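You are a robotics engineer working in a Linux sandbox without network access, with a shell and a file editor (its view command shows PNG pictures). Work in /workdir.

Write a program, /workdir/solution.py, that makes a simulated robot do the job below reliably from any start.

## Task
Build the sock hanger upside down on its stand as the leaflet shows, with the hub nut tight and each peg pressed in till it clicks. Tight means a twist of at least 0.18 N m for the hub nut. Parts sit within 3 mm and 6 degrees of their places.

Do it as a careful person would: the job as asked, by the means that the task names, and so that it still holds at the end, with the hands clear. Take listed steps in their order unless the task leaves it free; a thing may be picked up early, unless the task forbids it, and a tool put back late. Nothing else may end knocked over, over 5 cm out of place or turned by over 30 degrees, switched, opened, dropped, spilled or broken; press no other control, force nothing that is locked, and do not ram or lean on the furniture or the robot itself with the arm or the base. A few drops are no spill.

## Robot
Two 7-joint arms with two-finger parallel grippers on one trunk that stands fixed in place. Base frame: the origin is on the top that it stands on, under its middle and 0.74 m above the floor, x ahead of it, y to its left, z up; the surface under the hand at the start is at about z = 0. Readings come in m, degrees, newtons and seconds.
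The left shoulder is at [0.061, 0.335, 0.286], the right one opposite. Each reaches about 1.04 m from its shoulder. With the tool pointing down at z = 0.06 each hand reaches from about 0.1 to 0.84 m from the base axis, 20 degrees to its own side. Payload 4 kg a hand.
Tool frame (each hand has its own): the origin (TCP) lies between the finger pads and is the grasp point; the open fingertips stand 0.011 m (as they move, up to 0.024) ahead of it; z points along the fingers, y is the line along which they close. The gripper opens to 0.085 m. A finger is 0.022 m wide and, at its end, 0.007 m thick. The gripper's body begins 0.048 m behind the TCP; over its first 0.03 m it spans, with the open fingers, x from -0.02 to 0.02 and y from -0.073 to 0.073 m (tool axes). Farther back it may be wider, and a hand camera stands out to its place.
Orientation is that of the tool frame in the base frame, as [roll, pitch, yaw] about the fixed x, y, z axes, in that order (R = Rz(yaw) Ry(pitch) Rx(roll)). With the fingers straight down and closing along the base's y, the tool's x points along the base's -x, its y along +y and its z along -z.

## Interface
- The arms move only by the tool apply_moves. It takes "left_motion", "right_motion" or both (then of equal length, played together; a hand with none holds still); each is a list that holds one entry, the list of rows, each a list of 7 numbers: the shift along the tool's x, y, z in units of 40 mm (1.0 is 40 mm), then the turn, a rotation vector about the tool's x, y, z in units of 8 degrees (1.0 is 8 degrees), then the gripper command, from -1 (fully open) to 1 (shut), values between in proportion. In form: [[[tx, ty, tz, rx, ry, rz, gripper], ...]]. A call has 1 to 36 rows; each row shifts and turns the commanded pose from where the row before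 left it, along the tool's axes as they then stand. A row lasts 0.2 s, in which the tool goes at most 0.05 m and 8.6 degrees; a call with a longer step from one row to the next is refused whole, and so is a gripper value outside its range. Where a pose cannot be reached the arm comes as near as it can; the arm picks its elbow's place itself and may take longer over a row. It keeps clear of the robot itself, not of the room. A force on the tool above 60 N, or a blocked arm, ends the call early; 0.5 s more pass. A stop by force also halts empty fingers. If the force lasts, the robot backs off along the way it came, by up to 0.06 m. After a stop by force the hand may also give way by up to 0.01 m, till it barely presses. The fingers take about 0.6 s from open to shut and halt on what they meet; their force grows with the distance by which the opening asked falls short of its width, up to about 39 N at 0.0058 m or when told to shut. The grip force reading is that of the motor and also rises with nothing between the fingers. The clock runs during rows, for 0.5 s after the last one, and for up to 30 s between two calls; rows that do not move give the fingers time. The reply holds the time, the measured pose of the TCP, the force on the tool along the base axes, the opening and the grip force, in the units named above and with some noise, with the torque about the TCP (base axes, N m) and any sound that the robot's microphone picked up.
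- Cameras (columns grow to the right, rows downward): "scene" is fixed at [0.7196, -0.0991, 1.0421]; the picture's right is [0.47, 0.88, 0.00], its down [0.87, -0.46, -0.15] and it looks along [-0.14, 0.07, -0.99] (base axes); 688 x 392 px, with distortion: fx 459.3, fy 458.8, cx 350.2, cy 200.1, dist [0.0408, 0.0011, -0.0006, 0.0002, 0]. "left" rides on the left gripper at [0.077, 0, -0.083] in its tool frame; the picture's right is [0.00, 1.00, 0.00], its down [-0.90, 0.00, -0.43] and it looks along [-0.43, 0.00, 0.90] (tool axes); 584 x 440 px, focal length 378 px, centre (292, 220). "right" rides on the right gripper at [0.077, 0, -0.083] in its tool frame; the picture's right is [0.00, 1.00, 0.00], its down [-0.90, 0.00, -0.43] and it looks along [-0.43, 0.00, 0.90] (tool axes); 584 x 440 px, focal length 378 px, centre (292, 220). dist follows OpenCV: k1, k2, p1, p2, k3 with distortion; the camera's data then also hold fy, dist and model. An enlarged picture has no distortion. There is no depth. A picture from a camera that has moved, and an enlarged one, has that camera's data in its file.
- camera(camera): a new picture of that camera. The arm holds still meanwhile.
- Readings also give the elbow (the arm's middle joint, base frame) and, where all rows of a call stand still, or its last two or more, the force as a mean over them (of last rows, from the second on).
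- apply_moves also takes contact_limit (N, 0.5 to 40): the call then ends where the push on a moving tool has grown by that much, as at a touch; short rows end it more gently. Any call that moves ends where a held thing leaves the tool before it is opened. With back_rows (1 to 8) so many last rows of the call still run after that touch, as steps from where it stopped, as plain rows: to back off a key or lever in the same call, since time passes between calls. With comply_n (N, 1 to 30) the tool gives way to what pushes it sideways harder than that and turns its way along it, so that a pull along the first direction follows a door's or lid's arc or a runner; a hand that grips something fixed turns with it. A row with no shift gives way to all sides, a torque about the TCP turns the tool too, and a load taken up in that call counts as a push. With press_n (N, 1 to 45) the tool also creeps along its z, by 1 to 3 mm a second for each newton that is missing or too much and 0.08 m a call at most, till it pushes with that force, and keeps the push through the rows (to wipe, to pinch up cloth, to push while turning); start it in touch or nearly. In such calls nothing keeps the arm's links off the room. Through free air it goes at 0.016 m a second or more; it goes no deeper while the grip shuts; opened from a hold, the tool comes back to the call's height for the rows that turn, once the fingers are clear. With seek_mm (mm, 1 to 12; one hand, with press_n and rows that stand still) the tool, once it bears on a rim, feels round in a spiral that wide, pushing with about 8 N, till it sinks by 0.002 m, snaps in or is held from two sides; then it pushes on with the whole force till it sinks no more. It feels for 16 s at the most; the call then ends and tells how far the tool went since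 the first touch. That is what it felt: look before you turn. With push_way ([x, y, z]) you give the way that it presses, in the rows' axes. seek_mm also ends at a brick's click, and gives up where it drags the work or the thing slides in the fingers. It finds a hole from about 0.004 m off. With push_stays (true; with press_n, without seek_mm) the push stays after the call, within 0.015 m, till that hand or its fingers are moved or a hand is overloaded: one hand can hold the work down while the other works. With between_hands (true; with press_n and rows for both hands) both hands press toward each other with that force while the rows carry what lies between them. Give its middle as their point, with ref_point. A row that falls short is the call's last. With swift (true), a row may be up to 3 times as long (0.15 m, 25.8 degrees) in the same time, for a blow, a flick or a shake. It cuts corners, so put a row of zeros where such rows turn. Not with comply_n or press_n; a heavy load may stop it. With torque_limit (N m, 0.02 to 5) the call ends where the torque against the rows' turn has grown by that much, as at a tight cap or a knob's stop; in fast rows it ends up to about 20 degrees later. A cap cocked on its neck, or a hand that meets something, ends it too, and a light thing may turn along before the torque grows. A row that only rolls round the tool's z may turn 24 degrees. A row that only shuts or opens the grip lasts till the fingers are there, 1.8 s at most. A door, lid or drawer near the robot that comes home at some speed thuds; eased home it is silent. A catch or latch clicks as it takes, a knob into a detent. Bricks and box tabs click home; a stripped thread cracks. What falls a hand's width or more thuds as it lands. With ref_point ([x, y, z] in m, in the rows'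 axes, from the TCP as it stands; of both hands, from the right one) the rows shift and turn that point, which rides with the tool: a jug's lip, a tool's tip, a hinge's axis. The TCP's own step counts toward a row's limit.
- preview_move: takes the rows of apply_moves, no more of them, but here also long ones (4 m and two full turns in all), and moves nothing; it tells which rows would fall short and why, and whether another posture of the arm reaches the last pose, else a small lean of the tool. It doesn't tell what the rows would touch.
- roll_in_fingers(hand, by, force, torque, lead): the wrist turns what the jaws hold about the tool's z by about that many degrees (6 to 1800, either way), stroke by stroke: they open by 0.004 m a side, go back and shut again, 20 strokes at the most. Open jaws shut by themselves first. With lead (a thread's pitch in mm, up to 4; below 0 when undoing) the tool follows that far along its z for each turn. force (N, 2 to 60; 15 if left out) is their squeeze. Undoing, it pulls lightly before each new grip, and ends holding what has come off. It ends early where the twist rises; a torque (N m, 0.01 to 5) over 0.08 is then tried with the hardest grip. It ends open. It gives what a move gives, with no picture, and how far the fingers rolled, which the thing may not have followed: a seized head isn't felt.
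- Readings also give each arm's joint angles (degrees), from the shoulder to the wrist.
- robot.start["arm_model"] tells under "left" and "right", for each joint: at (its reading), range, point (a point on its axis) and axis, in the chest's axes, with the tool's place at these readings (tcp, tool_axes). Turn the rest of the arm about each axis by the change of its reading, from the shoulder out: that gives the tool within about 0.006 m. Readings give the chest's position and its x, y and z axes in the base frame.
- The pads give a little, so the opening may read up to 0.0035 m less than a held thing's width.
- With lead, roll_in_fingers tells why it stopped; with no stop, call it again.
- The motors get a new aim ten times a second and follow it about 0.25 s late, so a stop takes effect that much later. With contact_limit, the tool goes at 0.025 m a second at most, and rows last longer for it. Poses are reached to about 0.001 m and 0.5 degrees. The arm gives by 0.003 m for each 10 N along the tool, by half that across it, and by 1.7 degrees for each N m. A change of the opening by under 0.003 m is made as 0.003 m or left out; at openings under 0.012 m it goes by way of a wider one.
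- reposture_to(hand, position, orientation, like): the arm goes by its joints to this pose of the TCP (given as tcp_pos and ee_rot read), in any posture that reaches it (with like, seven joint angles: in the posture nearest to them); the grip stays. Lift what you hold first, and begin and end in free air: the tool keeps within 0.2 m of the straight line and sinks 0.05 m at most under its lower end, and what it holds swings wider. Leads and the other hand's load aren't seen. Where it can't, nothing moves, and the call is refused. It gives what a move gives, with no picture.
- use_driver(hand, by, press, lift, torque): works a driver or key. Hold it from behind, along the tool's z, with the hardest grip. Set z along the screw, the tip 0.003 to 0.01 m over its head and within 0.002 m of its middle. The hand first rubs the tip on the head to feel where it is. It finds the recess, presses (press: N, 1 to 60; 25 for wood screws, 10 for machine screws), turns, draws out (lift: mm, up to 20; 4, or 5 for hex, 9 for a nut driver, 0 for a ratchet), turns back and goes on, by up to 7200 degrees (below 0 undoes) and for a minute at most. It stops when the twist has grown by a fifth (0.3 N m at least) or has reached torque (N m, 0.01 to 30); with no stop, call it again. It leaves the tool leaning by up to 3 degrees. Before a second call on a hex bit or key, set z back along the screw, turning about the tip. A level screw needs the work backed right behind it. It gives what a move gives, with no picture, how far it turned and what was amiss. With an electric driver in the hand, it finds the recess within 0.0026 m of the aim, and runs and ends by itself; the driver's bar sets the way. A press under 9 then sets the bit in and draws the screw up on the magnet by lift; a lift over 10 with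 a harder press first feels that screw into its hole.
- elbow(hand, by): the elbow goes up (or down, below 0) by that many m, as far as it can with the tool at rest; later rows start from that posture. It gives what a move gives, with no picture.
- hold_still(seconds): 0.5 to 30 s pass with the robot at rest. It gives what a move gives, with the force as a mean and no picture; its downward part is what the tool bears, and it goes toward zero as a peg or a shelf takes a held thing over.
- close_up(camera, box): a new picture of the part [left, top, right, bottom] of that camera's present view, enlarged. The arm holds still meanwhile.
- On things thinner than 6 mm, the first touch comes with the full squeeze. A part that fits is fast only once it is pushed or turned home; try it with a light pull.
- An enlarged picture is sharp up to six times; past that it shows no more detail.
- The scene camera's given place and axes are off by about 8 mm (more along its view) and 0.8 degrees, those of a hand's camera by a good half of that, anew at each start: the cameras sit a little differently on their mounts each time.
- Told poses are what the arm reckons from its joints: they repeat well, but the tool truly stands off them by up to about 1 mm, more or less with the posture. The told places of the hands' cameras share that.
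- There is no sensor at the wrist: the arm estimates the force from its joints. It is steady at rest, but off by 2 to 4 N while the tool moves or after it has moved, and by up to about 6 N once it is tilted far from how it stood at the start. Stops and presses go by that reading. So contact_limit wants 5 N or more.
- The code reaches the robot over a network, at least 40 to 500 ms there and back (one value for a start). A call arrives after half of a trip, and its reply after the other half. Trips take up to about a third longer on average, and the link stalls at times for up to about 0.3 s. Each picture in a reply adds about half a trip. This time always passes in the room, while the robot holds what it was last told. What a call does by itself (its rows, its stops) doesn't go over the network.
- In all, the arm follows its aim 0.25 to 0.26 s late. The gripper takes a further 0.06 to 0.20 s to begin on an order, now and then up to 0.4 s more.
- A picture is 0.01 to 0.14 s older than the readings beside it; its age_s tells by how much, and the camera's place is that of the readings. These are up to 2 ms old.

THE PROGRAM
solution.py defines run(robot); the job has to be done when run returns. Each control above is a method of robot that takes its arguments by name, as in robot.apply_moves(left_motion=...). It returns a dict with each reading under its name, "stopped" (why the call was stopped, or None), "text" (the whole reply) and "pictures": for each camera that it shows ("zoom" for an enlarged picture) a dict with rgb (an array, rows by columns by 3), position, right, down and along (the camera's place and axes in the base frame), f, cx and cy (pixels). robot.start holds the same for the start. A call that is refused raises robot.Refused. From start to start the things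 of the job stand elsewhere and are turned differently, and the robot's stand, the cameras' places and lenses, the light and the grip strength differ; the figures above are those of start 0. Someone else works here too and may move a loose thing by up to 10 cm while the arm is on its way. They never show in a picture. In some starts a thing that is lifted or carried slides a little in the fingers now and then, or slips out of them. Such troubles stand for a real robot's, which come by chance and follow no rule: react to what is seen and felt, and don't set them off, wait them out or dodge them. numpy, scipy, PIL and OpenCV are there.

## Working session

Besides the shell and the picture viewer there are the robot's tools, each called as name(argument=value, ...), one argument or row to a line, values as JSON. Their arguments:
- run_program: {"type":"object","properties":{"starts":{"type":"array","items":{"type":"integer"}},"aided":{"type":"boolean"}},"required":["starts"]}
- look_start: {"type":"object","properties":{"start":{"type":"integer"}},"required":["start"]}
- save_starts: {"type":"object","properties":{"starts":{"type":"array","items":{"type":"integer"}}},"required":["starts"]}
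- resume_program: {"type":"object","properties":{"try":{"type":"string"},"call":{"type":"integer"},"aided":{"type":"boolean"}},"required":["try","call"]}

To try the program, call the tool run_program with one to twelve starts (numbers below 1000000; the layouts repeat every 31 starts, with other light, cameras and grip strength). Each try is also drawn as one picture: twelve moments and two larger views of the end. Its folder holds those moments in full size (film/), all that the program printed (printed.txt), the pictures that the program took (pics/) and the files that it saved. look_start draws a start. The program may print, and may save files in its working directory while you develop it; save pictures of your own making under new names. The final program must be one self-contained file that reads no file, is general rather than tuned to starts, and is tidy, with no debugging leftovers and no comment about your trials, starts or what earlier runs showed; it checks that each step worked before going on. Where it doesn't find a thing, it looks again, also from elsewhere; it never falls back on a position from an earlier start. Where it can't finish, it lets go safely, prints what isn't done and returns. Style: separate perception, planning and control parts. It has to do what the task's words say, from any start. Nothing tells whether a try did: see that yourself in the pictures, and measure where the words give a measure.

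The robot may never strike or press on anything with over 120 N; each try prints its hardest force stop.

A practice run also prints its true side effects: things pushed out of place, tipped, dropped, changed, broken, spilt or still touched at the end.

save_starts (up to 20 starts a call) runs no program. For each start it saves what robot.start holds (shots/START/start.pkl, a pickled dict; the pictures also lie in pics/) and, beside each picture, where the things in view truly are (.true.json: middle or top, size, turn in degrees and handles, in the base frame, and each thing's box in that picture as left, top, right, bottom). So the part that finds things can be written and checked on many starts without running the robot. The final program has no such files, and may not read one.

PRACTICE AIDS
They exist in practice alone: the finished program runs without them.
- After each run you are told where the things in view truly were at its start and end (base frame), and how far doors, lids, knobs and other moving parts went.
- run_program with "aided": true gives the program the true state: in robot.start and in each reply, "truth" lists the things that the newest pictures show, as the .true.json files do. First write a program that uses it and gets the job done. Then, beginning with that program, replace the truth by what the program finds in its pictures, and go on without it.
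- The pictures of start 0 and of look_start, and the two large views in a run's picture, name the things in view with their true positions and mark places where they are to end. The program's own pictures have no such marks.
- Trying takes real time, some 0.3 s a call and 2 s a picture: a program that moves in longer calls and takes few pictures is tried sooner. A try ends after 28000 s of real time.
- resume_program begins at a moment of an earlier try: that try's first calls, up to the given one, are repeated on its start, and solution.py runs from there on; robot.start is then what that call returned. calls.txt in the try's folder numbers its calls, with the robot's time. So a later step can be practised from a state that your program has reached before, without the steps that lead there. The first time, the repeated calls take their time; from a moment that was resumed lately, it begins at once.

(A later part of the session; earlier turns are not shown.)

```bash
cd /workdir; dev/tr 015_start1 268 290 260 | grep -v '# close_up\|# camera\|fit_pose'
```

```text
268 585.4 PRINT Trying again: the yellow peg has moved.
268 585.4 fit (yellow peg, 2)
269 590.7 # R mv20 +5.3s <451.0 -419.6 332.0 y30.3 t0> g25.9 F[1, -2, 0] q2=13 q7=49 ez0.69 
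269 590.7 inspect (left, yellow<643.7 306.4 18.8 y-167.3 t87> s0.76)
270 594.8 # L mv17 +4.1s <646.2 306.5 139.1 y12.6 t0> g85.1 F[-1, 0, 1] q2=66 q7=-157 ez0.45 
271 594.8 find_parts -> (yellow<645.7 300.5 18.8 y-167.3 t87> s0.85, red<518.8 207.2 18.8 y-173.3 t87> s0.85)
272 594.8 locate -> yellow<653.2 303.7 19.1 y14.5 t86> s0.81
272 594.8 inspect -> yellow<653.2 303.7 19.1 y14.5 t86> s0.81
272 594.8 pick (left, yellow<653.2 303.7 19.1 y14.5 t86> s0.81)
272 594.8 plan_grasp -> Grasp(<658.7 304.7 39.7 y14.5 t4> o26 w12 c1.0)
272 594.8 approach (left, yellow<653.2 303.7 19.1 y14.5 t86> s0.81, <658.7 304.7 39.7 y14.5 t4>, 0.0261)
273 598.0 # L mv3 +3.2s <657.9 303.0 68.0 y14.4 t4> g25.9 F[-3, 0, 1] q2=71 q7=-156 ez0.41 
275 599.6 # L mv2 +1.6s <658.6 303.9 57.3 y14.4 t4> g25.6 F[-3, 0, 1] q2=72 q7=-156 ez0.41 
276 600.6 # L mv2 +1.0s <657.8 304.4 56.0 y14.4 t4> g25.9 F[-3, 0, 0] q2=72 q7=-156 ez0.41 
277 601.7 # L mv2 +1.1s <659.0 303.7 56.7 y14.4 t4> g25.9 F[-3, 0, 0] q2=73 q7=-156 ez0.41 
277 601.7 approach -> <659.2 304.6 39.8 y14.5 t4>
278 603.3 # L mv2 cl=6 +1.6s <658.5 305.1 39.9 y14.4 t4> g25.9 F[-3, -1, 1] q2=74 q7=-156 ez0.40 
278 603.3 feel -> 0.0001212
279 604.4 # L mv1 +1.1s <658.6 305.0 40.2 y14.4 t4> g12.2 F[-3, -1, 2] q2=74 q7=-156 ez0.40 
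279 604.4 shut_on -> True
280 605.5 # L mv2 +1.1s <657.0 304.0 68.0 y14.4 t4> g12.2 F[-2, -1, 1] q2=71 q7=-156 ez0.42 
280 605.5 hand_over (left, right)
280 605.5 plan_handover -> (<502.7 230.5 109.1 y90.1 t45>, <-40.5 -0.0 20.3 y0.0 t90>)
281 607.8 # L mv12 +2.3s <577.7 266.6 88.7 y50.8 t22> g12.2 F[-2, 0, 0] q2=74 q7=-175 ez0.39 
282 608.7 # L mv7 +0.9s <577.3 266.3 89.1 y50.8 t23> g12.2 F[-1, -1, 0] q2=76 q7=-175 ez0.38 
283 609.5 # L mv7 +0.8s <576.9 265.0 96.1 y50.3 t22> g12.2 F[-3, 0, -1] q2=77 q7=-175 ez0.38 
284 609.5 REFUSED reposture_to it found no way there; nothing moved
284 609.5 PRINT Trying again: reposture_to was refused: it found no way there; nothing moved.
284 609.5 put_aside (left)
284 609.5 plan_put_aside -> <506.9 -140.8 39.6 y90.0 t3>
285 611.0 # L mv15 +1.5s <575.8 263.7 95.5 y50.3 t23> g12.2 F[-2, 0, 0] q2=75 q7=-175 ez0.39 
286 612.1 # L mv16 +1.1s <575.1 262.7 102.4 y50.0 t22> g12.2 F[-1, 0, 0] q2=76 q7=-175 ez0.38 
287 613.2 # L mv7 +1.1s <573.3 260.8 112.4 y49.4 t22> g12.2 F[-1, 0, 0] q2=79 q7=-175 ez0.36 
288 613.2 REFUSED reposture_to it found no way there; nothing moved
288 613.2 PRINT Trying again: reposture_to was refused: it found no way there; nothing moved.
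288 613.2 put_aside (left)
288 613.2 plan_put_aside -> <506.9 -140.8 39.6 y90.0 t3>
289 615.1 # L mv14 +1.9s <573.0 257.2 111.5 y49.5 t22> g12.2 F[-1, 0, -1] q2=74 q7=-175 ez0.40 
290 616.2 # L mv16 +1.1s <571.9 257.9 124.8 y49.0 t22> g12.2 F[-2, 1, 0] q2=74 q7=-175 ez0.40 
```

```bash
cd /workdir; dev/tr 015_start6 209 262 230 | grep -v '# close_up\|fit_pose\| mv[0-9]* +'
```

```text
209 359.2 lay_arm -> True
209 359.2 PRINT Fitted arm 4 of 4.
209 359.2 check_the_arms ()
211 364.0 # camera right
211 364.0 check_the_arms -> True
211 364.0 fit (hub nut, 0)
211 364.0 inspect (right, hub nut<669.2 -103.1 13.0 y90.2 t0> s0.61)
213 366.8 # camera right
213 366.8 find_parts -> (hub nut<673.0 -101.4 13.0 y90.2 t0> s0.77)
214 366.8 locate -> hub nut<672.8 -102.6 14.8 y89.0 t10> s0.94
214 366.8 PRINT Trying again: the hub nut is not where it was seen.
214 366.8 fit (hub nut, 0)
214 366.8 search (hub nut)
216 371.9 # camera scene
216 371.9 find_parts -> (hub nut<669.0 -103.4 13.0 y90.2 t0> s0.67, hub nut<399.2 471.8 13.0 y90.2 t0> s0.51, yellow<368.7 -76.3 19.1 y-95.8 t87> s0.76, yellow<624.1 217.8 19.1 y-161.8 t87> s0.74, yellow<401.4 -208.5 19.1 y-173.8 
216 371.9 inspect (left, hub nut<399.2 471.8 13.0 y90.2 t0> s0.51)
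218 376.4 # camera left
218 376.4 find_parts -> (red<348.3 247.4 19.6 y-131.6 t87> s0.41)
219 376.4 PRINT Trying again: the hub nut is not where it was seen.
219 376.4 fit (hub nut, 0)
220 379.9 inspect (right, hub nut<669.0 -103.4 13.0 y90.2 t0> s0.67)
222 382.9 # camera right
222 382.9 find_parts -> (hub nut<673.1 -101.4 13.1 y90.2 t0> s0.76)
223 382.9 locate -> hub nut<674.1 -102.5 16.6 y90.4 t18> s0.61
223 382.9 inspect -> hub nut<674.1 -102.5 16.6 y90.4 t18> s0.61
223 382.9 pick (right, hub nut<674.1 -102.5 16.6 y90.4 t18> s0.61)
223 382.9 plan_grasp -> Grasp(<678.1 -103.1 44.7 y0.5 t4> o42 w28 c11.1)
223 382.9 approach (right, hub nut<674.1 -102.5 16.6 y90.4 t18> s0.61, <678.1 -103.1 44.7 y0.5 t4>, 0.042)
225 387.3 PRINT Trying again: the hub nut has moved.
225 387.3 fit (hub nut, 0)
225 387.3 search (hub nut)
227 390.8 # camera scene
227 390.8 find_parts -> (hub nut<669.1 -103.4 13.1 y90.2 t0> s0.67, yellow<368.8 -76.3 19.2 y-95.8 t87> s0.75, yellow<622.1 218.1 19.2 y-167.8 t87> s0.74, yellow<401.4 -208.4 19.2 y-173.8 t87> s0.72, yellow<516.6 74.6 19.2 y168.2 
229 394.9 # camera right
229 394.9 find_parts -> (yellow<368.5 -78.6 18.7 y-95.8 t87> s0.79, yellow<403.2 -216.5 18.7 y-179.8 t87> s0.74, yellow<530.3 70.6 18.7 y162.2 t87> s0.67)
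231 397.5 # camera right
231 397.5 find_parts -> (yellow<412.2 -217.1 19.0 y-173.7 t87> s0.70, yellow<515.0 74.2 19.0 y162.3 t87> s0.55, yellow<366.6 -70.8 19.0 y-119.7 t87> s0.48)
234 404.5 # camera left
234 404.5 find_parts -> (yellow<528.3 70.9 19.5 y162.3 t87> s0.86, yellow<374.5 -84.5 19.5 y-107.7 t87> s0.52, red<404.7 293.6 19.5 y-95.7 t87> s0.78, red<564.8 280.5 19.5 y96.3 t87> s0.34)
236 407.2 # camera left
236 407.2 find_parts -> (yellow<370.5 -78.1 19.6 y-95.6 t87> s0.83, yellow<403.6 -215.7 19.6 y174.4 t87> s0.74)
239 414.0 # camera right
239 414.0 find_parts -> (yellow<402.6 -215.7 18.5 y174.2 t87> s0.73, yellow<371.4 -55.9 18.5 y-107.8 t87> s0.54)
241 418.2 # camera right
241 418.2 find_parts -> ()
243 422.0 # camera right
243 422.0 find_parts -> (yellow<401.8 -211.6 19.1 y174.2 t87> s0.49)
245 425.2 # camera right
245 425.2 find_parts -> (yellow<411.4 -209.9 19.1 y-179.9 t87> s0.81)
247 428.3 # camera right
247 428.3 find_parts -> (yellow<403.8 -211.7 19.0 y-179.8 t87> s0.85)
250 433.8 # camera left
250 433.8 find_parts -> (yellow<629.8 218.9 19.4 y-161.7 t87> s0.89, yellow<530.6 63.4 19.4 y168.3 t87> s0.77, red<563.1 295.2 19.4 y96.3 t87> s0.86, red<341.8 249.0 19.4 y-149.7 t87> s0.80, red<402.9 294.4 19.4 y-101.7 t87> s0.77
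252 436.8 # camera left
252 436.8 find_parts -> (red<409.3 295.9 19.5 y-95.7 t87> s0.85, red<342.0 248.6 19.5 y-149.7 t87> s0.85)
254 440.3 # camera left
254 440.3 find_parts -> (hub nut<674.9 373.5 13.9 y90.4 t0> s0.65, hub nut<596.9 371.0 13.9 y90.4 t0> s0.61, yellow<632.1 216.4 20.0 y-155.6 t87> s0.81, red<344.0 246.3 20.0 y-149.6 t87> s0.88, red<563.2 292.7 20.0 y96.4 t87> s0.8
254 440.3 inspect (left, hub nut<674.9 373.5 13.9 y90.4 t0> s0.65)
257 444.2 # camera left
257 444.2 find_parts -> (yellow<632.1 216.0 19.6 y-155.6 t87> s0.81, red<559.1 298.3 19.6 y-95.6 t87> s0.58)
258 444.2 PRINT Trying again: the hub nut is not where it was seen.
258 444.2 fit (hub nut, 0)
258 444.2 search (hub nut)
260 448.1 # camera scene
260 448.1 find_parts -> (hub nut<670.1 -102.9 13.5 y90.4 t0> s0.66, yellow<367.7 -77.0 19.6 y-95.6 t87> s0.76, yellow<624.0 218.2 19.6 y-161.6 t87> s0.74, yellow<402.9 -209.0 19.6 y-173.6 t87> s0.73, yellow<516.9 74.4 19.6 y168.4 
262 451.9 # camera right
262 451.9 find_parts -> (yellow<368.4 -78.5 18.7 y-95.8 t87> s0.79, yellow<403.1 -216.4 18.7 y-179.8 t87> s0.72, yellow<530.1 70.7 18.7 y162.2 t87> s0.71)
```

```bash
cd /workdir; wc -l src/*.py dev/*.py; ls runs | tail -20; cat src/a_geometry.py src/b_models.py
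```

```text
   228 src/a_geometry.py
   168 src/b_models.py
   378 src/c_perception.py
   374 src/d_planning.py
   209 src/e_control.py
   775 src/f_job.py
    30 dev/core.py
    58 dev/dims.py
    12 dev/exp_common.py
   185 dev/fake.py
    93 dev/fitcore.py
   143 dev/geometry0.py
   119 dev/lib0.py
    18 dev/lib1.py
     3 dev/model3.py
    14 dev/mont.py
    45 dev/rp.py
     5 dev/showlog.py
    22 dev/t1.py
    48 dev/t10.py
    23 dev/t11.py
    26 dev/t12.py
    13 dev/t13.py
    18 dev/t14.py
    30 dev/t2.py
    21 dev/t3.py
    16 dev/t4.py
    12 dev/t5.py
    19 dev/t6.py
     5 dev/t7.py
    19 dev/t8.py
    21 dev/t9.py
    18 dev/truthparts.py
   103 dev/wrap.py
  3271 total
012_start11
012_start2
012_start4
013_start0
014_start0
015_start1
015_start10
015_start6
015_start7
015_start8
fake0
fake1
fake11
fake11t
fake1t
fake3
fake5
fake5t
fake7
fake9
"""Build the sock hanger on its stand: four arms, the hub nut, four yellow and four red pegs.

Arms are laid on the hub pins and the nut is screwed down by one hand. Each peg is picked up
by one hand and passed to the other, which holds it end on and presses it in.

Parts of this file: geometry, models, perception, planning, control and the job itself.
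Poses are 4 x 4 matrices; lengths are in m unless marked as mm; angles are in degrees.
"""
import itertools
from contextlib import suppress
from dataclasses import dataclass, field
from functools import lru_cache

import cv2
import numpy as np
from scipy.ndimage import gaussian_filter1d
from scipy.spatial import ConvexHull
from scipy.spatial.transform import Rotation

# =============================================================================
# Geometry
# =============================================================================

MM = 0.001
UP = np.array([0.0, 0.0, 1.0])
SAME = np.eye(4)


def unit(v):
    v = np.asarray(v, float)
    return v / np.maximum(np.linalg.norm(v, axis=-1, keepdims=True), 1e-12)


def pose(position=(0, 0, 0), axes=None):
    result = np.eye(4)
    result[:3, 3] = position
    if axes is not None:
        result[:3, :3] = axes
    return result


def shift(x=0.0, y=0.0, z=0.0):
    return pose((x, y, z))


def turn(axis, degrees):
    """Rotation about the x, y or z axis."""
    result = np.eye(4)
    i, j = {"x": (1, 2), "y": (2, 0), "z": (0, 1)}[axis]
    cos, sin = np.cos(np.radians(degrees)), np.sin(np.radians(degrees))
    result[[i, i, j, j], [i, j, i, j]] = cos, -sin, sin, cos
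    return result


def twist(six):
    """Pose from a shift and a rotation vector in degrees."""
    return pose(six[:3], Rotation.from_rotvec(six[3:6], degrees=True).as_matrix())


def untwist(a):
    return np.concatenate([a[:3, 3], Rotation.from_matrix(a[:3, :3]).as_rotvec(degrees=True)])


def frame(position, z, x):
    """Pose with the given z axis and an x axis as near as can be to x."""
    z = unit(z)
    x = unit(np.asarray(x, float) - z * np.dot(x, z))
    return pose(position, np.column_stack([x, np.cross(z, x), z]))


def inverse(a):
    return np.linalg.inv(a)


def apply(a, points):
    return np.asarray(points, float) @ a[:3, :3].T + a[:3, 3]


def heading(degrees):
    return np.array([np.cos(np.radians(degrees)), np.sin(np.radians(degrees)), 0.0])


def yaw_of(v):
    return float(np.degrees(np.arctan2(v[1], v[0])))


def wrap(degrees, period=360.0):
    return (degrees + period / 2) % period - period / 2


def flat_pose(position, yaw):
    return pose(position) @ turn("z", yaw)


def tool_down(position, yaw):
    return frame(position, -UP, heading(yaw))


def distance(a, b):
    return float(np.linalg.norm(a[:3, 3] - b[:3, 3]))


def spacing_on_plan(a, b):
    return float(np.linalg.norm(a[:2, 3] - b[:2, 3]))


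def angle(a, b):
    """Degrees between the orientations of two poses."""
    return float(np.degrees(np.arccos(np.clip(((a[:3, :3] * b[:3, :3]).sum() - 1) / 2, -1, 1))))


def angle_between(u, v):
    return float(np.degrees(np.arccos(np.clip(unit(u) @ unit(v), -1, 1))))


def ramp(values, low, high):
    return np.clip((values - low) / (high - low), 0, 1)


def box(x0, x1, y0, y1, z0, z1):
    """Corners of a box given in mm."""
    return np.array(list(itertools.product((x0, x1), (y0, y1), (z0, z1))), float) * MM


def lathe(*profile, x=0.0, y=0.0, sides=24):
    """Corners of a convex round body about an upright axis, from (radius, z) pairs in mm."""
    t = np.linspace(0, 2 * np.pi, sides, endpoint=False)
    return np.vstack([np.column_stack([x + r * np.cos(t), y + r * np.sin(t), np.full(sides, z)])
                      for r, z in profile]) * MM


def prism(half_width, *outline):
    """Corners of a body that extends along x, from (y, z) pairs in mm."""
    return np.array([(x, y, z) for x in (-half_width, half_width) for y, z in outline]) * MM


def fourfold(corners):
    return [apply(turn("z", 90 * k), corners) for k in range(4)]


def padded(tables):
    """Stacks tables of unequal length by repeating their rows."""
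    length = max(len(table) for table in tables)
    return np.array([np.resize(table, (length, table.shape[1])) for table in tables])


class Solid:
    """A set of convex bodies, kept as corners and face planes."""

    def __init__(self, corners, planes=None):
        if planes is None:
            planes = [np.unique(ConvexHull(body).equations.round(7), axis=0) for body in corners]
        self.corners = corners if isinstance(corners, np.ndarray) else padded(corners)
        self.planes = planes if isinstance(planes, np.ndarray) else padded(planes)

    @staticmethod
    def union(solids):
        return Solid([body for s in solids for body in s.corners], [body for s in solids for body in s.planes])

    def some(self, which):
        return Solid(self.corners[which], self.planes[which])

    def ranges(self, points):
        """For each body and point, a lower bound of their distance."""
        return (self.planes[..., :3] @ np.reshape(points, (-1, 3)).T + self.planes[..., 3:]).max(axis=1)

    def near(self, point, radius):
        return self.some(self.ranges(point)[:, 0] < radius)

    def at(self, place):
        normals = self.planes[..., :3] @ place[:3, :3].T
        offsets = self.planes[..., 3] - normals @ place[:3, 3]
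        return Solid(apply(place, self.corners), np.dstack([normals, offsets]))

    def beyond(self, other):
        """For each pair of bodies, how far the other's lies outside the best face of this one's."""
        heights = self.planes[..., :3].reshape(-1, 3) @ other.corners.reshape(-1, 3).T
        heights = heights.reshape(self.planes.shape[:2] + other.corners.shape[:2]).min(axis=3)
        return (heights + self.planes[..., 3:]).max(axis=1)

    def gap(self, other):
        """A lower bound of the distance between two solids; below 0 where they overlap."""
        if not len(self.corners):
            return np.inf
        return float(np.maximum(self.beyond(other), other.beyond(self).T).min())

    def hides(self, points, eye):
        """Which of the points lie behind or inside one of the bodies, as seen from eye."""
        normals = self.planes[..., :3]
        height = normals @ points.T + self.planes[..., 3:] + 0.1 * MM
        slope = normals @ (eye - points).T
        reach = -height / np.where(np.abs(slope) < 1e-12, 1e-12, slope)
        enter = np.where(slope < 0, reach, 0.0).max(axis=1)
        leave = np.where(slope >= 0, reach, 1.0).min(axis=1)
        return (np.maximum(enter, 0) < np.minimum(leave, 1)).any(axis=0)


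class Shape:
    """The edges of convex bodies and of bores in them (x, y, z, radius in mm, and facing)."""

    def __init__(self, bodies, bores=(), spacing=1.0 * MM):
        self.solid, self.spacing, edges = Solid(bodies), spacing, []
        for corners in bodies:
            hull = ConvexHull(corners)
            normals = hull.equations[:, :3]
            for i, others in enumerate(hull.neighbors):
                for k, j in enumerate(others):
                    if j > i and normals[i] @ normals[j] < 0.9999:
                        a, b = corners[np.delete(hull.simplices[i], k)]
                        edges.append((a, b, normals[i], normals[j]))
        for x, y, z, radius, facing in bores:
            rim = lathe((radius, z), x=x, y=y, sides=16)
            edges += [(a, b, facing * UP, -facing * UP) for a, b in zip(rim, np.roll(rim, 1, axis=0))]
        self.starts, self.ends, self.normals_a, self.normals_b = np.transpose(edges, (1, 0, 2))

    def visible_edges(self, eye):
        """Points and directions along the outlines and sharp edges that show from eye."""
        ways = unit(eye - (self.starts + self.ends) / 2)
        cos_a, cos_b = (self.normals_a * ways).sum(1), (self.normals_b * ways).sum(1)
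        smooth = (self.normals_a * self.normals_b).sum(1) > 0.9
        shown = np.flatnonzero(np.where(smooth, cos_a * cos_b < 0, np.maximum(cos_a, cos_b) > 0.25))
        spans = self.ends[shown] - self.starts[shown]
        counts = np.ceil(np.linalg.norm(spans, axis=1) / self.spacing).astype(int)
        which = np.repeat(np.arange(len(shown)), counts)
        share = (np.arange(len(which)) - (np.cumsum(counts) - counts)[which] + 0.5) / counts[which]
        points = self.starts[shown][which] + spans[which] * share[:, None]
        seen = ~self.solid.hides(points, eye)
        return points[seen], unit(spans)[which][seen]


# =============================================================================
# Models of the kit, of what stands around it and of the gripper (tables in mm)
# =============================================================================

# The board's origin is on the table under the hub; its x runs toward the two peg rails.
BOARD_TOP, STAND_TOP = 12 * MM, 76 * MM
SLAB = box(-350, 350, -165, 165, 0, 12)
RAILS = [box(x - 13, x + 13, -111, 134, 12, 23.5) for x in (185.3, 250.3)]
WALLS = [apply(turn("z", 45), wall) for wall in fourfold(box(36.3, 130, -6, 6, 12, 76))]
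BOARD = Shape([SLAB] + RAILS + WALLS, spacing=5 * MM)
GROUND = Solid([box(-2000, 2000, -2000, 2000, -50, 0), SLAB] + RAILS)
STAND = Solid(WALLS + [lathe((38, 12), (38, 87), sides=8), lathe((4.5, 76), (4.5, 95.5), sides=8)])
HUB_ON_BOARD = shift(z=STAND_TOP) @ turn("z", 45)
HUB_PLAY = 4.9  # how far the hub can turn in its stand, either way

# The hub's origin is the middle of its disc's top; its x runs through a pin.
HUB = Shape([lathe((36, -4.5), (36, 0), sides=48), lathe((4, 0), (4, 18.5), (3, 19.5), sides=12)]
            + fourfold(box(10.7, 23.8, 10.7, 23.8, 0, 9.2))
            + fourfold(lathe((3, 0), (3, 10), (2, 11), x=21, sides=12)), spacing=1.5 * MM)

# The leaflet's origin is the middle of its lower edge; it leans back along its y.
SHEET_ON_LEAFLET = shift(z=4 * MM) @ turn("x", 60)
SHEET = apply(SHEET_ON_LEAFLET, box(-210, 210, 0, 300, -1, 0))
EASEL = Solid([np.vstack([SHEET, box(-210, 210, 0, 193, 0, 1)])])
PRINTED_STROKES = np.array([(77, 113, 175, 15), (175, 113, 77, 15), (-90, 43, 45, 75), (-55, 120, 7, 23),
                            (-93, 178, -7, 205), (-72, 218, -32, 165), (-201, 8, 201, 8), (-201, 140, 201, 140),
                            (-201, 8, -201, 271), (-100, 8, -100, 271), (201, 8, 201, 271)]) * MM

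# An arm's x runs outward, from its pin hole to its middle and outer peg holes.
PIN_HOLE, MIDDLE_HOLE, OUTER_HOLE = -50.7, -3.6, 46.4
ARM_BODY = box(-60.5, 60.5, -10, 10, -6, 6)
ARM_ON_HUB = shift(x=(21 - PIN_HOLE) * MM, z=6 * MM)

# The nut's origin is the middle of its underside.
NUT_ON_HUB, NUT_ON_STUD = shift(z=12 * MM), shift(z=19 * MM)
THREAD_PITCH_MM = 1.25

# A peg's z runs from its jaws to its stem; its flat flanks face along y.
PEG_HALF_LENGTH, PEG_COLLAR, PEG_STEM = 33.5 * MM, 24.4 * MM, 9.1 * MM
PEG_BODY = np.array([(sx * half, sy * 6.05, z) for half, z in ((3.1, -33.5), (5.75, -22.9), (8, 21.4))
                     for sx in (-1, 1) for sy in (-1, 1)]) * MM


@dataclass(frozen=True, eq=False)
class Kind:
    """A kind of part.

    footprint: length and width of its patch of colour from above.
    lies: its resting poses in a level frame at that patch's middle, x along its length.
    grips: tool poses in its own frame with which it can be fitted, the best first.
    width: its width between the jaws in such a grip.
    leeway: how far (m, degrees) a hold may be from such a grip.
    """

    name: str
    count: int
    shape: Shape
    solid: Solid
    footprint: tuple
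    lies: tuple
    grips: tuple
    width: float
    leeway: tuple


def peg_kind(name):
    return Kind(name, 4,
                Shape([PEG_BODY, lathe((8.25, 21.4), (8.25, 24.4)),
                       lathe((2.9, 24.4), (2.9, 32.7), (2.1, 33.5), sides=16)]),
                Solid([PEG_BODY, lathe((8.4, 21.4), (8.4, 24.4), sides=8), box(-2.9, 2.9, -2.9, 2.9, 24.4, 33.5)]),
                footprint=(61 * MM, 13 * MM),
                lies=tuple(turn("z", end) @ turn("y", 87) @ turn("z", roll) @ shift(z=2 * MM)
                           for end in (0, 180) for roll in (0, 90)),
                grips=tuple(shift(z=depth * MM) @ turn("z", flip)
                            for depth in (-33.5, -27, -37.5, -41.5, -20, -8) for flip in (0, 180)),
                width=12.1 * MM, leeway=(12 * MM, 20))


ARM = Kind("arm", 4, Shape([ARM_BODY], [(x, 0, 6, 3.55, 1) for x in (PIN_HOLE, MIDDLE_HOLE, OUTER_HOLE)]),
           Solid([ARM_BODY]), footprint=(121 * MM, 20 * MM), lies=(SAME, turn("z", 180), turn("x", 90)),
           grips=tuple(tool_down((x * MM, 0, 20.5 * MM), 180) for x in (0, 12, -8)),
           width=20 * MM, leeway=(10 * MM, 18))
NUT = Kind("hub nut", 1,
           Shape([lathe((29, 0), (29, 2.2), sides=48), lathe((14, 2.2), (14, 19), (12, 21), sides=32)]),
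           Solid([lathe((30, 0), (30, 2.2), sides=8), lathe((14.5, 2.2), (14.5, 21), sides=8)]),
           footprint=(58 * MM, 58 * MM), lies=(shift(z=-6 * MM), turn("x", 180) @ shift(z=-13 * MM)),
           grips=tuple(tool_down((0, 0, 28.5 * MM), yaw) for yaw in range(0, 360, 45)),
           width=28 * MM, leeway=(2 * MM, 4))
YELLOW_PEG, RED_PEG = peg_kind("yellow peg"), peg_kind("red peg")
KINDS = (ARM, NUT, YELLOW_PEG, RED_PEG)
PEG_HOLES = {YELLOW_PEG: MIDDLE_HOLE * MM, RED_PEG: OUTER_HOLE * MM}


@dataclass(eq=False)
class Part:
    kind: Kind
    pose: np.ndarray
    score: float = 1.0

    def solid(self):
        return self.kind.solid.at(self.pose)

    def level_frame(self):
        """A level frame at the part's middle, x along its length."""
        place = self.pose @ inverse(self.kind.lies[0])
        return flat_pose(place[:3, 3], yaw_of(place[:3, 0]))


@dataclass(eq=False)
class Load:
    """A part between the jaws: its pose in the tool's frame and the width at which it is held."""

    kind: Kind
    in_hand: np.ndarray
    width: float


def arm_seat(hub, index):
    return hub @ turn("z", 90 * index) @ ARM_ON_HUB


def peg_seat(arm, kind):
    return arm @ shift(x=PEG_HOLES[kind], z=6 * MM + PEG_COLLAR) @ turn("x", 180)


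def seat_on(hub, kind, index):
    """Where a part belongs in the finished hanger."""
    if kind is NUT:
        return hub @ NUT_ON_HUB
    return arm_seat(hub, index) if kind is ARM else peg_seat(arm_seat(hub, index), kind)


HANGER = Solid.union([kind.solid.at(seat_on(SAME, kind, index)) for kind in KINDS for index in range(kind.count)])
CROSS = Shape([apply(arm_seat(SAME, index), ARM_BODY) for index in range(4)], spacing=2 * MM)

TRUNK = Solid([lathe((75, 0), (75, 500), sides=8)])
FULL_OPENING = 85 * MM
CAMERA_ON_TOOL = pose((0.077, 0, -0.083), np.column_stack([(0, 1, 0), (-0.9027, 0, -0.4303), (-0.4303, 0, 0.9027)]))
FINGERS = slice(10)


def fingertip(opening):
    """How far the fingertips stand ahead of the TCP."""
    return float(np.sqrt((57.5 * MM) ** 2 - (opening / 2 - 5.5 * MM) ** 2)) - 32.8 * MM


def gripper(opening):
    return gripper_for_mm(round(opening / MM))


@lru_cache(maxsize=None)
def gripper_for_mm(opening):
    """The fingers with their links, then the gripper's body, the wrist and the camera."""
    y, z = opening / 2, fingertip(opening * MM) / MM
    crank = np.radians(33.8) - np.arcsin((y - 5) / 57.1)
    knee_y, knee_z = 30.6 + 31.8 * np.cos(crank), -83.4 + 31.8 * np.sin(crank)
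    one_side = [prism(11, (y, z), (y + 7, z), (y + 7, z - 38), (y, z - 38)),
                prism(10, (y + 7, z - 5.5), (y + 11, z - 5.5), (y + 14, z - 9), (y + 14, z - 38), (y + 7, z - 38)),
                prism(13.5, (y + 2, z - 38), (y + 14, z - 36), (y + 30, z - 46), (y + 32, z - 56), (y + 2, z - 50)),
                prism(13.5, (y + 20, z - 50), (y + 32, z - 49), (knee_y + 8, knee_z), (knee_y, knee_z - 8),
                      (knee_y - 8, knee_z)),
                prism(19.5, (y + 2, z - 40), (y + 13, z - 42), (19, -78), (7, -78))]
    return Solid([body * [1, side, 1] for body in one_side for side in (1, -1)]
                 + [box(-20, 20, -37, 37, -78, -48), box(-14, 14, -62, 62, -92, -72),
                    lathe((44, -140), (42, -78), sides=8), lathe((60, -360), (52, -140), sides=8),
                    box(40, 98, -25, 25, -120, -78)])
```

```bash
cd /workdir; cat src/c_perception.py
```

```text
# =============================================================================
# Perception
# =============================================================================

class View:
    """A picture, its camera, and the fingers that stand in it."""

    def __init__(self, picture, correction=SAME, opening=None):
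        self.tones = picture["rgb"].astype(np.float32)
        axes = np.column_stack([picture[key] for key in ("right", "down", "along")])
        self.told = pose(picture["position"], Rotation.from_matrix(axes).as_matrix())
        self.pose = self.told @ correction
        self.focal = np.array([picture["f"], picture.get("fy", picture["f"])])
        self.centre = np.array([picture["cx"], picture["cy"]]) - 0.5
        self.dist = np.array(picture.get("dist", np.zeros(5)), float)
        self.tool = self.told @ inverse(CAMERA_ON_TOOL)
        self.fingers = [] if opening is None else [gripper(opening).some(FINGERS).at(self.tool)]

    @property
    def eye(self):
        return self.pose[:3, 3]

    def pixels(self, local):
        """Pixels of points given in the camera's axes."""
        x, y = np.moveaxis(local[..., :2] / np.maximum(local[..., 2:], 0.01), -1, 0)
        k1, k2, p1, p2, k3 = self.dist
        r2 = x * x + y * y
        radial = 1 + r2 * (k1 + r2 * (k2 + r2 * k3))
        return np.stack([x * radial + 2 * p1 * x * y + p2 * (r2 + 2 * x * x),
                         y * radial + p1 * (r2 + 2 * y * y) + 2 * p2 * x * y], axis=-1) * self.focal + self.centre

    def project(self, points):
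        return self.pixels(apply(inverse(self.pose), points))

    def contains(self, pixels, margin=0):
        size = np.array(self.tones.shape[1::-1])
        return ((pixels >= margin) & (pixels <= size - 1 - margin)).all(axis=-1)

    def shows(self, points, hidden_by=()):
        points = np.reshape(points, (-1, 3))
        seen = self.contains(self.project(points), 3)
        for solid in self.fingers + list(hidden_by):
            seen &= ~solid.hides(points, self.eye)
        return seen

    def open_area(self, hidden_by):
        """Mask of the picture: 1 where none of the solids stands in the way."""
        mask = np.ones(self.tones.shape[:2], np.float32)
        for solid in self.fingers + list(hidden_by):
            for corners in self.project(solid.corners):
                cv2.fillConvexPoly(mask, cv2.convexHull(np.clip(corners, -1e4, 1e4).astype(np.int32)), 0)
        return mask


def sample(image, pixels):
    """Values of an image at a two-dimensional table of pixels; 0 outside it."""
    return cv2.remap(image, pixels.astype(np.float32), None, cv2.INTER_LINEAR)


class Plan:
    """A level rectangle of the room, drawn to scale from one view."""

    def __init__(self, view, place, half_length, half_width, step):
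        self.place, self.step = place @ shift(-half_length, -half_width), step
        columns, rows = np.meshgrid(np.arange(0, 2 * half_length, step), np.arange(0, 2 * half_width, step))
        self.pixels = view.project(apply(self.place, np.dstack([columns, rows, np.zeros_like(rows)])))

    def draw(self, image):
        return sample(image, self.pixels)

    def pose_at(self, row, column, yaw=0.0):
        return self.place @ shift(column * self.step, row * self.step) @ turn("z", yaw)


# ----- Fitting models to the edges in pictures -----

def find_edges(view, pixels, normals, reach):
    """Offset along each normal of the clearest colour step within reach (px), and its strength."""
    blur = max(0.8, reach / 10)
    half = int(reach + 3 * blur) + 1
    steps = np.arange(-half, half + 1)
    along = normals[:, ::-1] * [1, -1]
    limit = np.array(view.tones.shape[1::-1]) - 1
    profile = np.mean([sample(view.tones, np.clip((pixels + along * side * blur)[:, None]
                                                  + normals[:, None] * steps[:, None], 0, limit))
                       for side in (-1.5, -0.5, 0.5, 1.5)], axis=0)
    slope = gaussian_filter1d(profile, blur, axis=1, order=1) * blur * 2.5 / (profile.mean(axis=1, keepdims=True) + 30)
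    grey = slope.mean(axis=2, keepdims=True)
    strength = np.sqrt(grey[..., 0] ** 2 + 3 * ((slope - grey) ** 2).sum(axis=2))
    inner, offsets = strength[:, 1:-1], steps[1:-1]
    peak = (inner >= strength[:, :-2]) & (inner >= strength[:, 2:]) & (np.abs(offsets) <= reach)
    best = (np.sqrt(inner) * np.exp(-0.5 * (offsets / reach) ** 2) * peak).argmax(axis=1)
    rows = np.arange(len(best))
    before, at, after = (strength[rows, best + k] for k in range(3))
    fine = np.clip(0.5 * (before - after) / np.minimum(before - 2 * at + after, -1e-9), -0.5, 0.5)
    return offsets[best] + fine, at * peak[rows, best]


class Sight:
    """The edges of one shape as they should show in one view, and the picture's edges near them."""

    def __init__(self, view, shape, hidden_by=()):
        self.view, self.shape, self.hidden_by = view, shape, hidden_by

    def lay_out(self, local):
        """Takes the shape's pose in the camera's axes; returns the pixels of its edges."""
        points, ways = self.shape.visible_edges(inverse(local)[:3, 3])
        seen = self.view.shows(apply(self.view.pose @ local, points), self.hidden_by)
        self.points = points[seen]
        pixels = self.view.pixels(apply(local, self.points))
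        ahead = self.view.pixels(apply(local, self.points + ways[seen] * 0.1 * MM))
        self.normals = unit(ahead - pixels)[:, ::-1] * [1, -1]
        return pixels

    def match(self, local, reach):
        pixels = self.lay_out(local)
        self.found, self.strength, self.slack = pixels, np.zeros(0), np.zeros(0)
        if len(pixels):
            reach = float(np.clip(reach * self.view.focal[0] / max(local[2, 3], 0.05), 2.0, 80.0))
            offsets, self.strength = find_edges(self.view, pixels, self.normals, reach)
            self.found, self.slack = pixels + self.normals * offsets[:, None], np.full(len(pixels), reach / 4)

    def misses(self, local):
        return ((self.view.pixels(apply(local, self.points)) - self.found) * self.normals).sum(axis=1)


def fit_edges(sights, locals_of, spread, reaches):
    """Finds the parameters, about 0 within spread, that bring the shapes onto their edges.

    locals_of gives each shape's pose in its camera's axes; reaches (mm) narrow the search step
    by step. Returns the parameters and the share of the expected edges that were found.
    """
    spread = np.asarray(spread, float)
    x = np.zeros(len(spread))

    def misses(values):
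        return np.concatenate([sight.misses(local) for sight, local in zip(sights, locals_of(values))])

    for reach in reaches:
        for sight, local in zip(sights, locals_of(x)):
            sight.match(local, reach * MM)
        strength = np.concatenate([sight.strength for sight in sights])
        slack = np.concatenate([sight.slack for sight in sights])
        if len(strength) < 25:
            return x, 0.0
        base = misses(x)
        slopes = np.column_stack([(misses(x + way * spread * 1e-3) - base) / 1e-3 for way in np.eye(len(x))])
        trust, step = np.minimum(strength / 0.25, 1) ** 2 / (4 * slack) ** 2, np.zeros(len(x))
        for leniency in (4, 2, 1.4, 1, 1, 1):
            weights = trust / (1 + ((base + slopes @ step) / (slack * leniency)) ** 2) ** 2
            step = -np.linalg.solve(slopes.T @ (slopes * weights[:, None]) + np.eye(len(x)),
                                    slopes.T @ (weights * base) + x / spread)
        x = x + step * spread
    return x, float(((np.abs(misses(x)) < 2 * slack) * np.minimum(strength / 0.15, 1)).mean())


NEAR, FINE = (6, 4.5, 3, 2, 1.5, 1, 0.7, 0.5), (3, 2, 1.5, 1, 0.7, 0.5, 0.5)


def fit_pose(views, shape, guess, spread, reaches=FINE, hidden_by=(), axes=None):
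    """Fits a pose near guess. spread holds three shifts (mm) and three turns, along the given
    axes or else the shape's own. Returns the pose and its score."""
    about = guess if axes is None else pose(guess[:3, 3], axes[:3, :3])
    rest = inverse(about) @ guess
    lefts = [inverse(view.pose) @ about for view in views]
    x, score = fit_edges([Sight(view, shape, hidden_by) for view in views],
                         lambda values: [left @ twist(values) @ rest for left in lefts],
                         np.maximum(spread, 1e-3) * [MM, MM, MM, 1, 1, 1], reaches)
    return about @ twist(x) @ rest, score


def search_pose(view, shape, guess, half_range, step, yaws=(0,), hidden_by=()):
    """Of the level shifts and turns of guess, the one whose edges the picture supports best."""
    local = inverse(view.pose) @ guess
    sight = Sight(view, shape, hidden_by)
    if not len(sight.lay_out(local)):
        return guess
    blur = max(1.0, 0.6 * step * view.focal[0] / local[2, 3])
    smooth = cv2.GaussianBlur(np.log(view.tones + 20), (0, 0), blur)
    slope_x, slope_y = (cv2.Sobel(smooth, cv2.CV_32F, *order, scale=blur / 3.2) for order in ((1, 0), (0, 1)))
    offsets = np.arange(-half_range, half_range + step / 2, step)
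    shifts = np.array(list(itertools.product(offsets, offsets, [0.0])))
    best, best_support = guess, -1.0
    for yaw in yaws:
        pixels = view.project(apply(guess @ turn("z", yaw), sight.points) + shifts[:, None])
        across = sample(slope_x, pixels) * sight.normals[:, :1] + sample(slope_y, pixels) * sight.normals[:, 1:]
        support = np.sqrt(np.minimum(np.linalg.norm(across, axis=2), 0.6)).mean(axis=1)
        if support.max() > best_support:
            best, best_support = pose(shifts[support.argmax()]) @ guess @ turn("z", yaw), support.max()
    return best


# ----- The board, the leaflet and the cameras' true places -----

def bar_kernel(length, width, border, yaw, step):
    """Filter for a turned rectangle: the means over it and over a border round it."""
    half = int(np.hypot(length / 2 + border, width / 2 + border) / step) + 1
    y, x = np.mgrid[-half:half + 1, -half:half + 1] * step
    cos, sin = heading(yaw)[:2]
    outside = np.maximum(np.abs(x * cos + y * sin) - length / 2, np.abs(y * cos - x * sin) - width / 2)
    inner = ramp(outside, step / 2, -step / 2)
    outer = ramp(outside, border + step / 2, border - step / 2) - inner
    return (inner / inner.sum()).astype(np.float32), (outer / outer.sum()).astype(np.float32)


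def find_board(view):
    """The brown board on the pale table, from the scene camera. Returns its pose and score."""
    plan = Plan(view, shift(0.5, 0, BOARD_TOP), 0.7, 0.8, 8 * MM)
    warmth = plan.draw(np.log((view.tones[..., 0] + 8) / (view.tones[..., 1] + 8)).clip(-0.1, 0.4))
    best, best_support = None, -1.0
    for yaw in range(0, 180, 3):
        inner, outer = bar_kernel(0.70, 0.33, 0.03, yaw, plan.step)
        support = cv2.filter2D(warmth, -1, inner - outer, borderType=cv2.BORDER_CONSTANT)
        if support.max() > best_support:
            best, best_support = plan.pose_at(*np.unravel_index(support.argmax(), support.shape), yaw), support.max()
    return max((fit_pose([view], BOARD, best @ shift(z=-BOARD_TOP) @ turn("z", flip), (15, 15, 12, 0.7, 0.7, 3),
                         (20, 14, 10, 7, 5, 4, 3)) for flip in (0, 180)), key=lambda fit: fit[1])


def find_leaflet(view, board):
    """The printed sheet that leans behind the board. Returns its pose and score."""
    light = np.log(view.tones.mean(axis=2) + 20)
    paper = cv2.morphologyEx(light, cv2.MORPH_CLOSE, np.ones((9, 9), np.uint8))
    ink = ramp(paper - light, 0.04, 0.5) * ramp(paper - np.percentile(light, 80), -0.9, -0.5)
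    ink = (ink * view.open_area([BOARD.solid.at(board)])).astype(np.float32)
    strokes = np.linspace(PRINTED_STROKES[:, :2], PRINTED_STROKES[:, 2:], 14).reshape(-1, 2)
    strokes = apply(SHEET_ON_LEAFLET, np.column_stack([strokes, np.zeros(len(strokes))]))

    def best_of(places, blur):
        evidence = cv2.GaussianBlur(ink, (0, 0), blur) - cv2.GaussianBlur(ink, (0, 0), 4 * blur)
        support = sample(evidence, view.project([apply(place, strokes) for place in places])).mean(axis=1)
        return places[support.argmax()], float(support.max())

    rough, _ = best_of([board @ turn("z", side) @ flat_pose((x, y, 0), yaw) for side in (0, 180)
                        for yaw in range(-15, 16, 3) for x in np.arange(-0.25, 0.25, 0.012)
                        for y in np.arange(0.165, 0.32, 0.012)], 2.0)
    steps = np.arange(-0.012, 0.013, 0.003)
    return best_of([rough @ flat_pose((x, y, 0), yaw) for x in steps for y in steps for yaw in range(-3, 4)], 1.0)


def calibrate(views, board):
    """Fits a hand camera's place on its mount to several views of the stand.

    Returns the camera's correction, the poses of board and hub, and the score.
    """
    hub = search_pose(views[0], HUB, board @ HUB_ON_BOARD, 32 * MM, 2 * MM)
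    board = flat_pose([*hub[:2, 3], 0], yaw_of(board[:3, 0]))
    sights = [Sight(view, shape) for view in views for shape in (BOARD, HUB)]
    lefts = [inverse(view.told) for view in views]

    def unpack(x):
        placed = board @ flat_pose(x[6:9], x[9])
        return twist(x[:6]), placed, placed @ HUB_ON_BOARD @ flat_pose((x[10], x[11], 0), x[12])

    def locals_of(x):
        correction, *placed = unpack(x)
        return [inverse(correction) @ left @ place for left in lefts for place in placed]

    spread = [5 * MM] * 3 + [0.6] * 3 + [6 * MM, 6 * MM, 3 * MM, 1.0] + [0.5 * MM, 0.5 * MM, 2.0]
    x, score = fit_edges(sights, locals_of, spread, (16, 12, 9, 6, 4, 3, 2, 1.5, 1, 0.7))
    return (*unpack(x), score)


# ----- Loose parts -----

def colour_maps(tones, on_board):
    """For each kind of part, how much each pixel has its colour, from 0 to 1.

    The lit wood of the board serves to take out the colour cast of light and camera.
    """
    chroma, brightness = -np.diff(np.log(tones + 6), axis=2), tones.max(axis=2)
    wood = chroma[on_board & (brightness > 100)]
    if len(wood) > 500:
        chroma = chroma - np.median(wood, axis=0) + np.float32((0.35, 0.5))
    warm, sunny, lit = chroma[..., 0], chroma[..., 1], ramp(brightness, 22, 36)
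    golden = sunny + 0.14 * ramp(brightness, 190, 250)
    return {ARM: lit * ramp(warm, -0.04, -0.2) * ramp(sunny, 0.55, 0.4),
            NUT: ramp(brightness, 60, 100) * ramp(np.hypot(warm - 0.12, sunny - 0.17), 0.28, 0.18),
            YELLOW_PEG: lit * ramp(golden - 1.9 * warm, 0.08, 0.22) * ramp(golden, 0.38, 0.5) * ramp(warm, -0.1, 0),
            RED_PEG: lit * ramp(warm - sunny, 0.12, 0.35) * ramp(sunny, 0.6, 0.45)}


def find_bars(patch, footprint, step):
    """Rectangles of the given size in a map of one colour, as (row, column, yaw, support)."""
    length, width = np.divide(footprint, step)
    _, labels, stats, _ = cv2.connectedComponentsWithStats((patch > 0.4).astype(np.uint8))
    patch = patch * ((stats[labels, cv2.CC_STAT_AREA] < 6 * length * width) | (labels == 0))
    yaws = range(0, 180, 6)
    supports = np.array([cv2.filter2D(patch, -1, inner - 0.5 * outer, borderType=cv2.BORDER_CONSTANT)
                         for inner, outer in (bar_kernel(*footprint, 5 * MM, yaw, step) for yaw in yaws)])
    best = supports.max(axis=0)
    peaks = np.argwhere((best > 0.33) & (best >= cv2.dilate(best, np.ones((3, 3)))))
    unclaimed, bars = patch.copy(), []
    for row, column in sorted(peaks, key=lambda peak: -best[tuple(peak)]):
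        yaw = yaws[supports[:, row, column].argmax()]
        outline = cv2.boxPoints(((float(column), float(row)), (length + 2, width + 1), yaw)).round().astype(np.int32)
        inside = cv2.fillConvexPoly(np.zeros(patch.shape, np.uint8), outline, 1) > 0
        if unclaimed[inside].sum() > 0.6 * patch[inside].sum():
            bars.append((row, column, yaw, float(best[row, column])))
            unclaimed[inside] = 0
    return bars


def find_discs(patch, tones, usable, step):
    """White discs of the nut's size, lighter than what lies round them, as (row, column, yaw, support)."""
    half = int(34 * MM / step)
    y, x = np.mgrid[-half:half + 1, -half:half + 1] * step
    radius = np.hypot(x, y) + 1e-9
    disc = (radius < 26 * MM) / np.float32((radius < 26 * MM).sum())
    light = cv2.GaussianBlur(np.log(tones[..., 2] + 20), (0, 0), 0.8)
    slope_x, slope_y = (cv2.Sobel(light, cv2.CV_32F, *order) for order in ((1, 0), (0, 1)))
    weight = cv2.erode(usable, np.ones((5, 5))) / (np.hypot(slope_x, slope_y) + 0.15)
    rims = []
    for yaw in range(0, 360, 45):
        arc = np.exp(-0.5 * ((radius - 29 * MM) / (1.5 * MM)) ** 2)
        arc *= np.abs(wrap(np.degrees(np.arctan2(y, x)) - yaw)) <= 22.5
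        cos, sin = heading(yaw)[:2]
        rims.append(-cv2.filter2D((slope_x * cos + slope_y * sin) * weight, -1, arc / arc.sum()))
    support = np.sort(rims, axis=0)[1:5].mean(axis=0) * ramp(cv2.filter2D(patch, -1, disc), 0.4, 0.8)
    peaks = (support > 0.45) & (support >= cv2.dilate(support, np.ones((half, half))))
    return [(row, column, 0.0, float(support[row, column])) for row, column in np.argwhere(peaks)]


def find_parts(view, board, hidden_by, fitted=(), level=19 * MM):
    """Rough places of the loose parts in a view, taken to have their middles on the given level."""
    plan = Plan(view, board @ shift(y=0.04, z=level), 0.52, 0.3, 2 * MM)
    tones = plan.draw(cv2.GaussianBlur(view.tones, (0, 0), max(0.5, 0.6 * MM * view.focal[0] / view.eye[2])))
    usable = plan.draw(view.open_area(hidden_by))
    on_board = plan.draw(view.open_area([Solid([SLAB]).at(board)])) < 0.5
    parts = []
    for kind, colour in colour_maps(tones, on_board & (usable > 0.5)).items():
        patch = colour * usable * plan.draw(view.open_area([part.solid() for part in fitted if part.kind is kind]))
        hits = find_discs(patch, tones, usable, plan.step) if kind is NUT else find_bars(patch, kind.footprint, plan.step)
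        parts += [Part(kind, plan.pose_at(row, column, yaw) @ kind.lies[0], support) for row, column, yaw, support in hits]
    return parts


def locate(views, rough, ground, hidden_by=()):
    """Tries the ways in which a roughly placed part may lie, fits the best and sets it on the ground."""
    kind, eye = rough.kind, views[0].eye

    def lifted(place, rise):
        return pose((place[:3, 3] - eye) * rise / (place[2, 3] - eye[2])) @ place

    def hover(place):
        return ground.gap(kind.solid.at(place))

    best, best_merit = rough.pose, -1.0
    slides = [slide for slide in range(-48, 49, 8) if abs(slide) * MM < 0.4 * kind.footprint[0]]
    for slide, rise in itertools.product(sorted(slides, key=abs), (0, -11)):
        place = lifted(rough.level_frame() @ shift(x=slide * MM), rise * MM)
        for lie in kind.lies:
            fitted, score = fit_pose(views, kind.shape, place @ lie, (4, 4, 4, 8, 8, 6), NEAR, hidden_by, place)
            merit = score - 0.4 * ramp(abs(hover(fitted)), 4 * MM, 12 * MM)
            if merit > best_merit:
                best, best_merit = fitted, merit
        if rise and best_merit > (0.9 if kind is ARM else 0.74):
            break
    best, score = fit_pose(views, kind.shape, best, (3, 3, 3, 6, 6, 6), FINE, hidden_by)
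    return Part(kind, lifted(best, -hover(best)) if abs(hover(best)) < 6 * MM else best, score)


def fit_load(view, tool, load):
    """Where a held part sits in the jaws, allowing for its having slid. Returns the load and its score."""
    best, best_score = load.in_hand, -1.0
    pads = shift(z=fingertip(load.width) - 6 * MM)
    slides = [(0, 0, 0), (0, 0, 0)] + list(itertools.product((0, -7, 7), (0, 7, -7), (0, -14, 14, -30, 30)))
    for count, (x, z, pitch) in enumerate(slides):
        guess = pads @ shift(x=x * MM, z=z * MM) @ turn("y", pitch) @ inverse(pads) @ load.in_hand
        fitted, score = fit_pose([view], load.kind.shape, tool @ guess, (3, 0.8, 3, 1, 6, 1),
                                 NEAR if count else FINE, axes=tool)
        if score > best_score + 0.03:
            best, best_score = inverse(tool) @ fitted, score
        if count and best_score > 0.66:
            break
    return Load(load.kind, best, load.width), best_score
```

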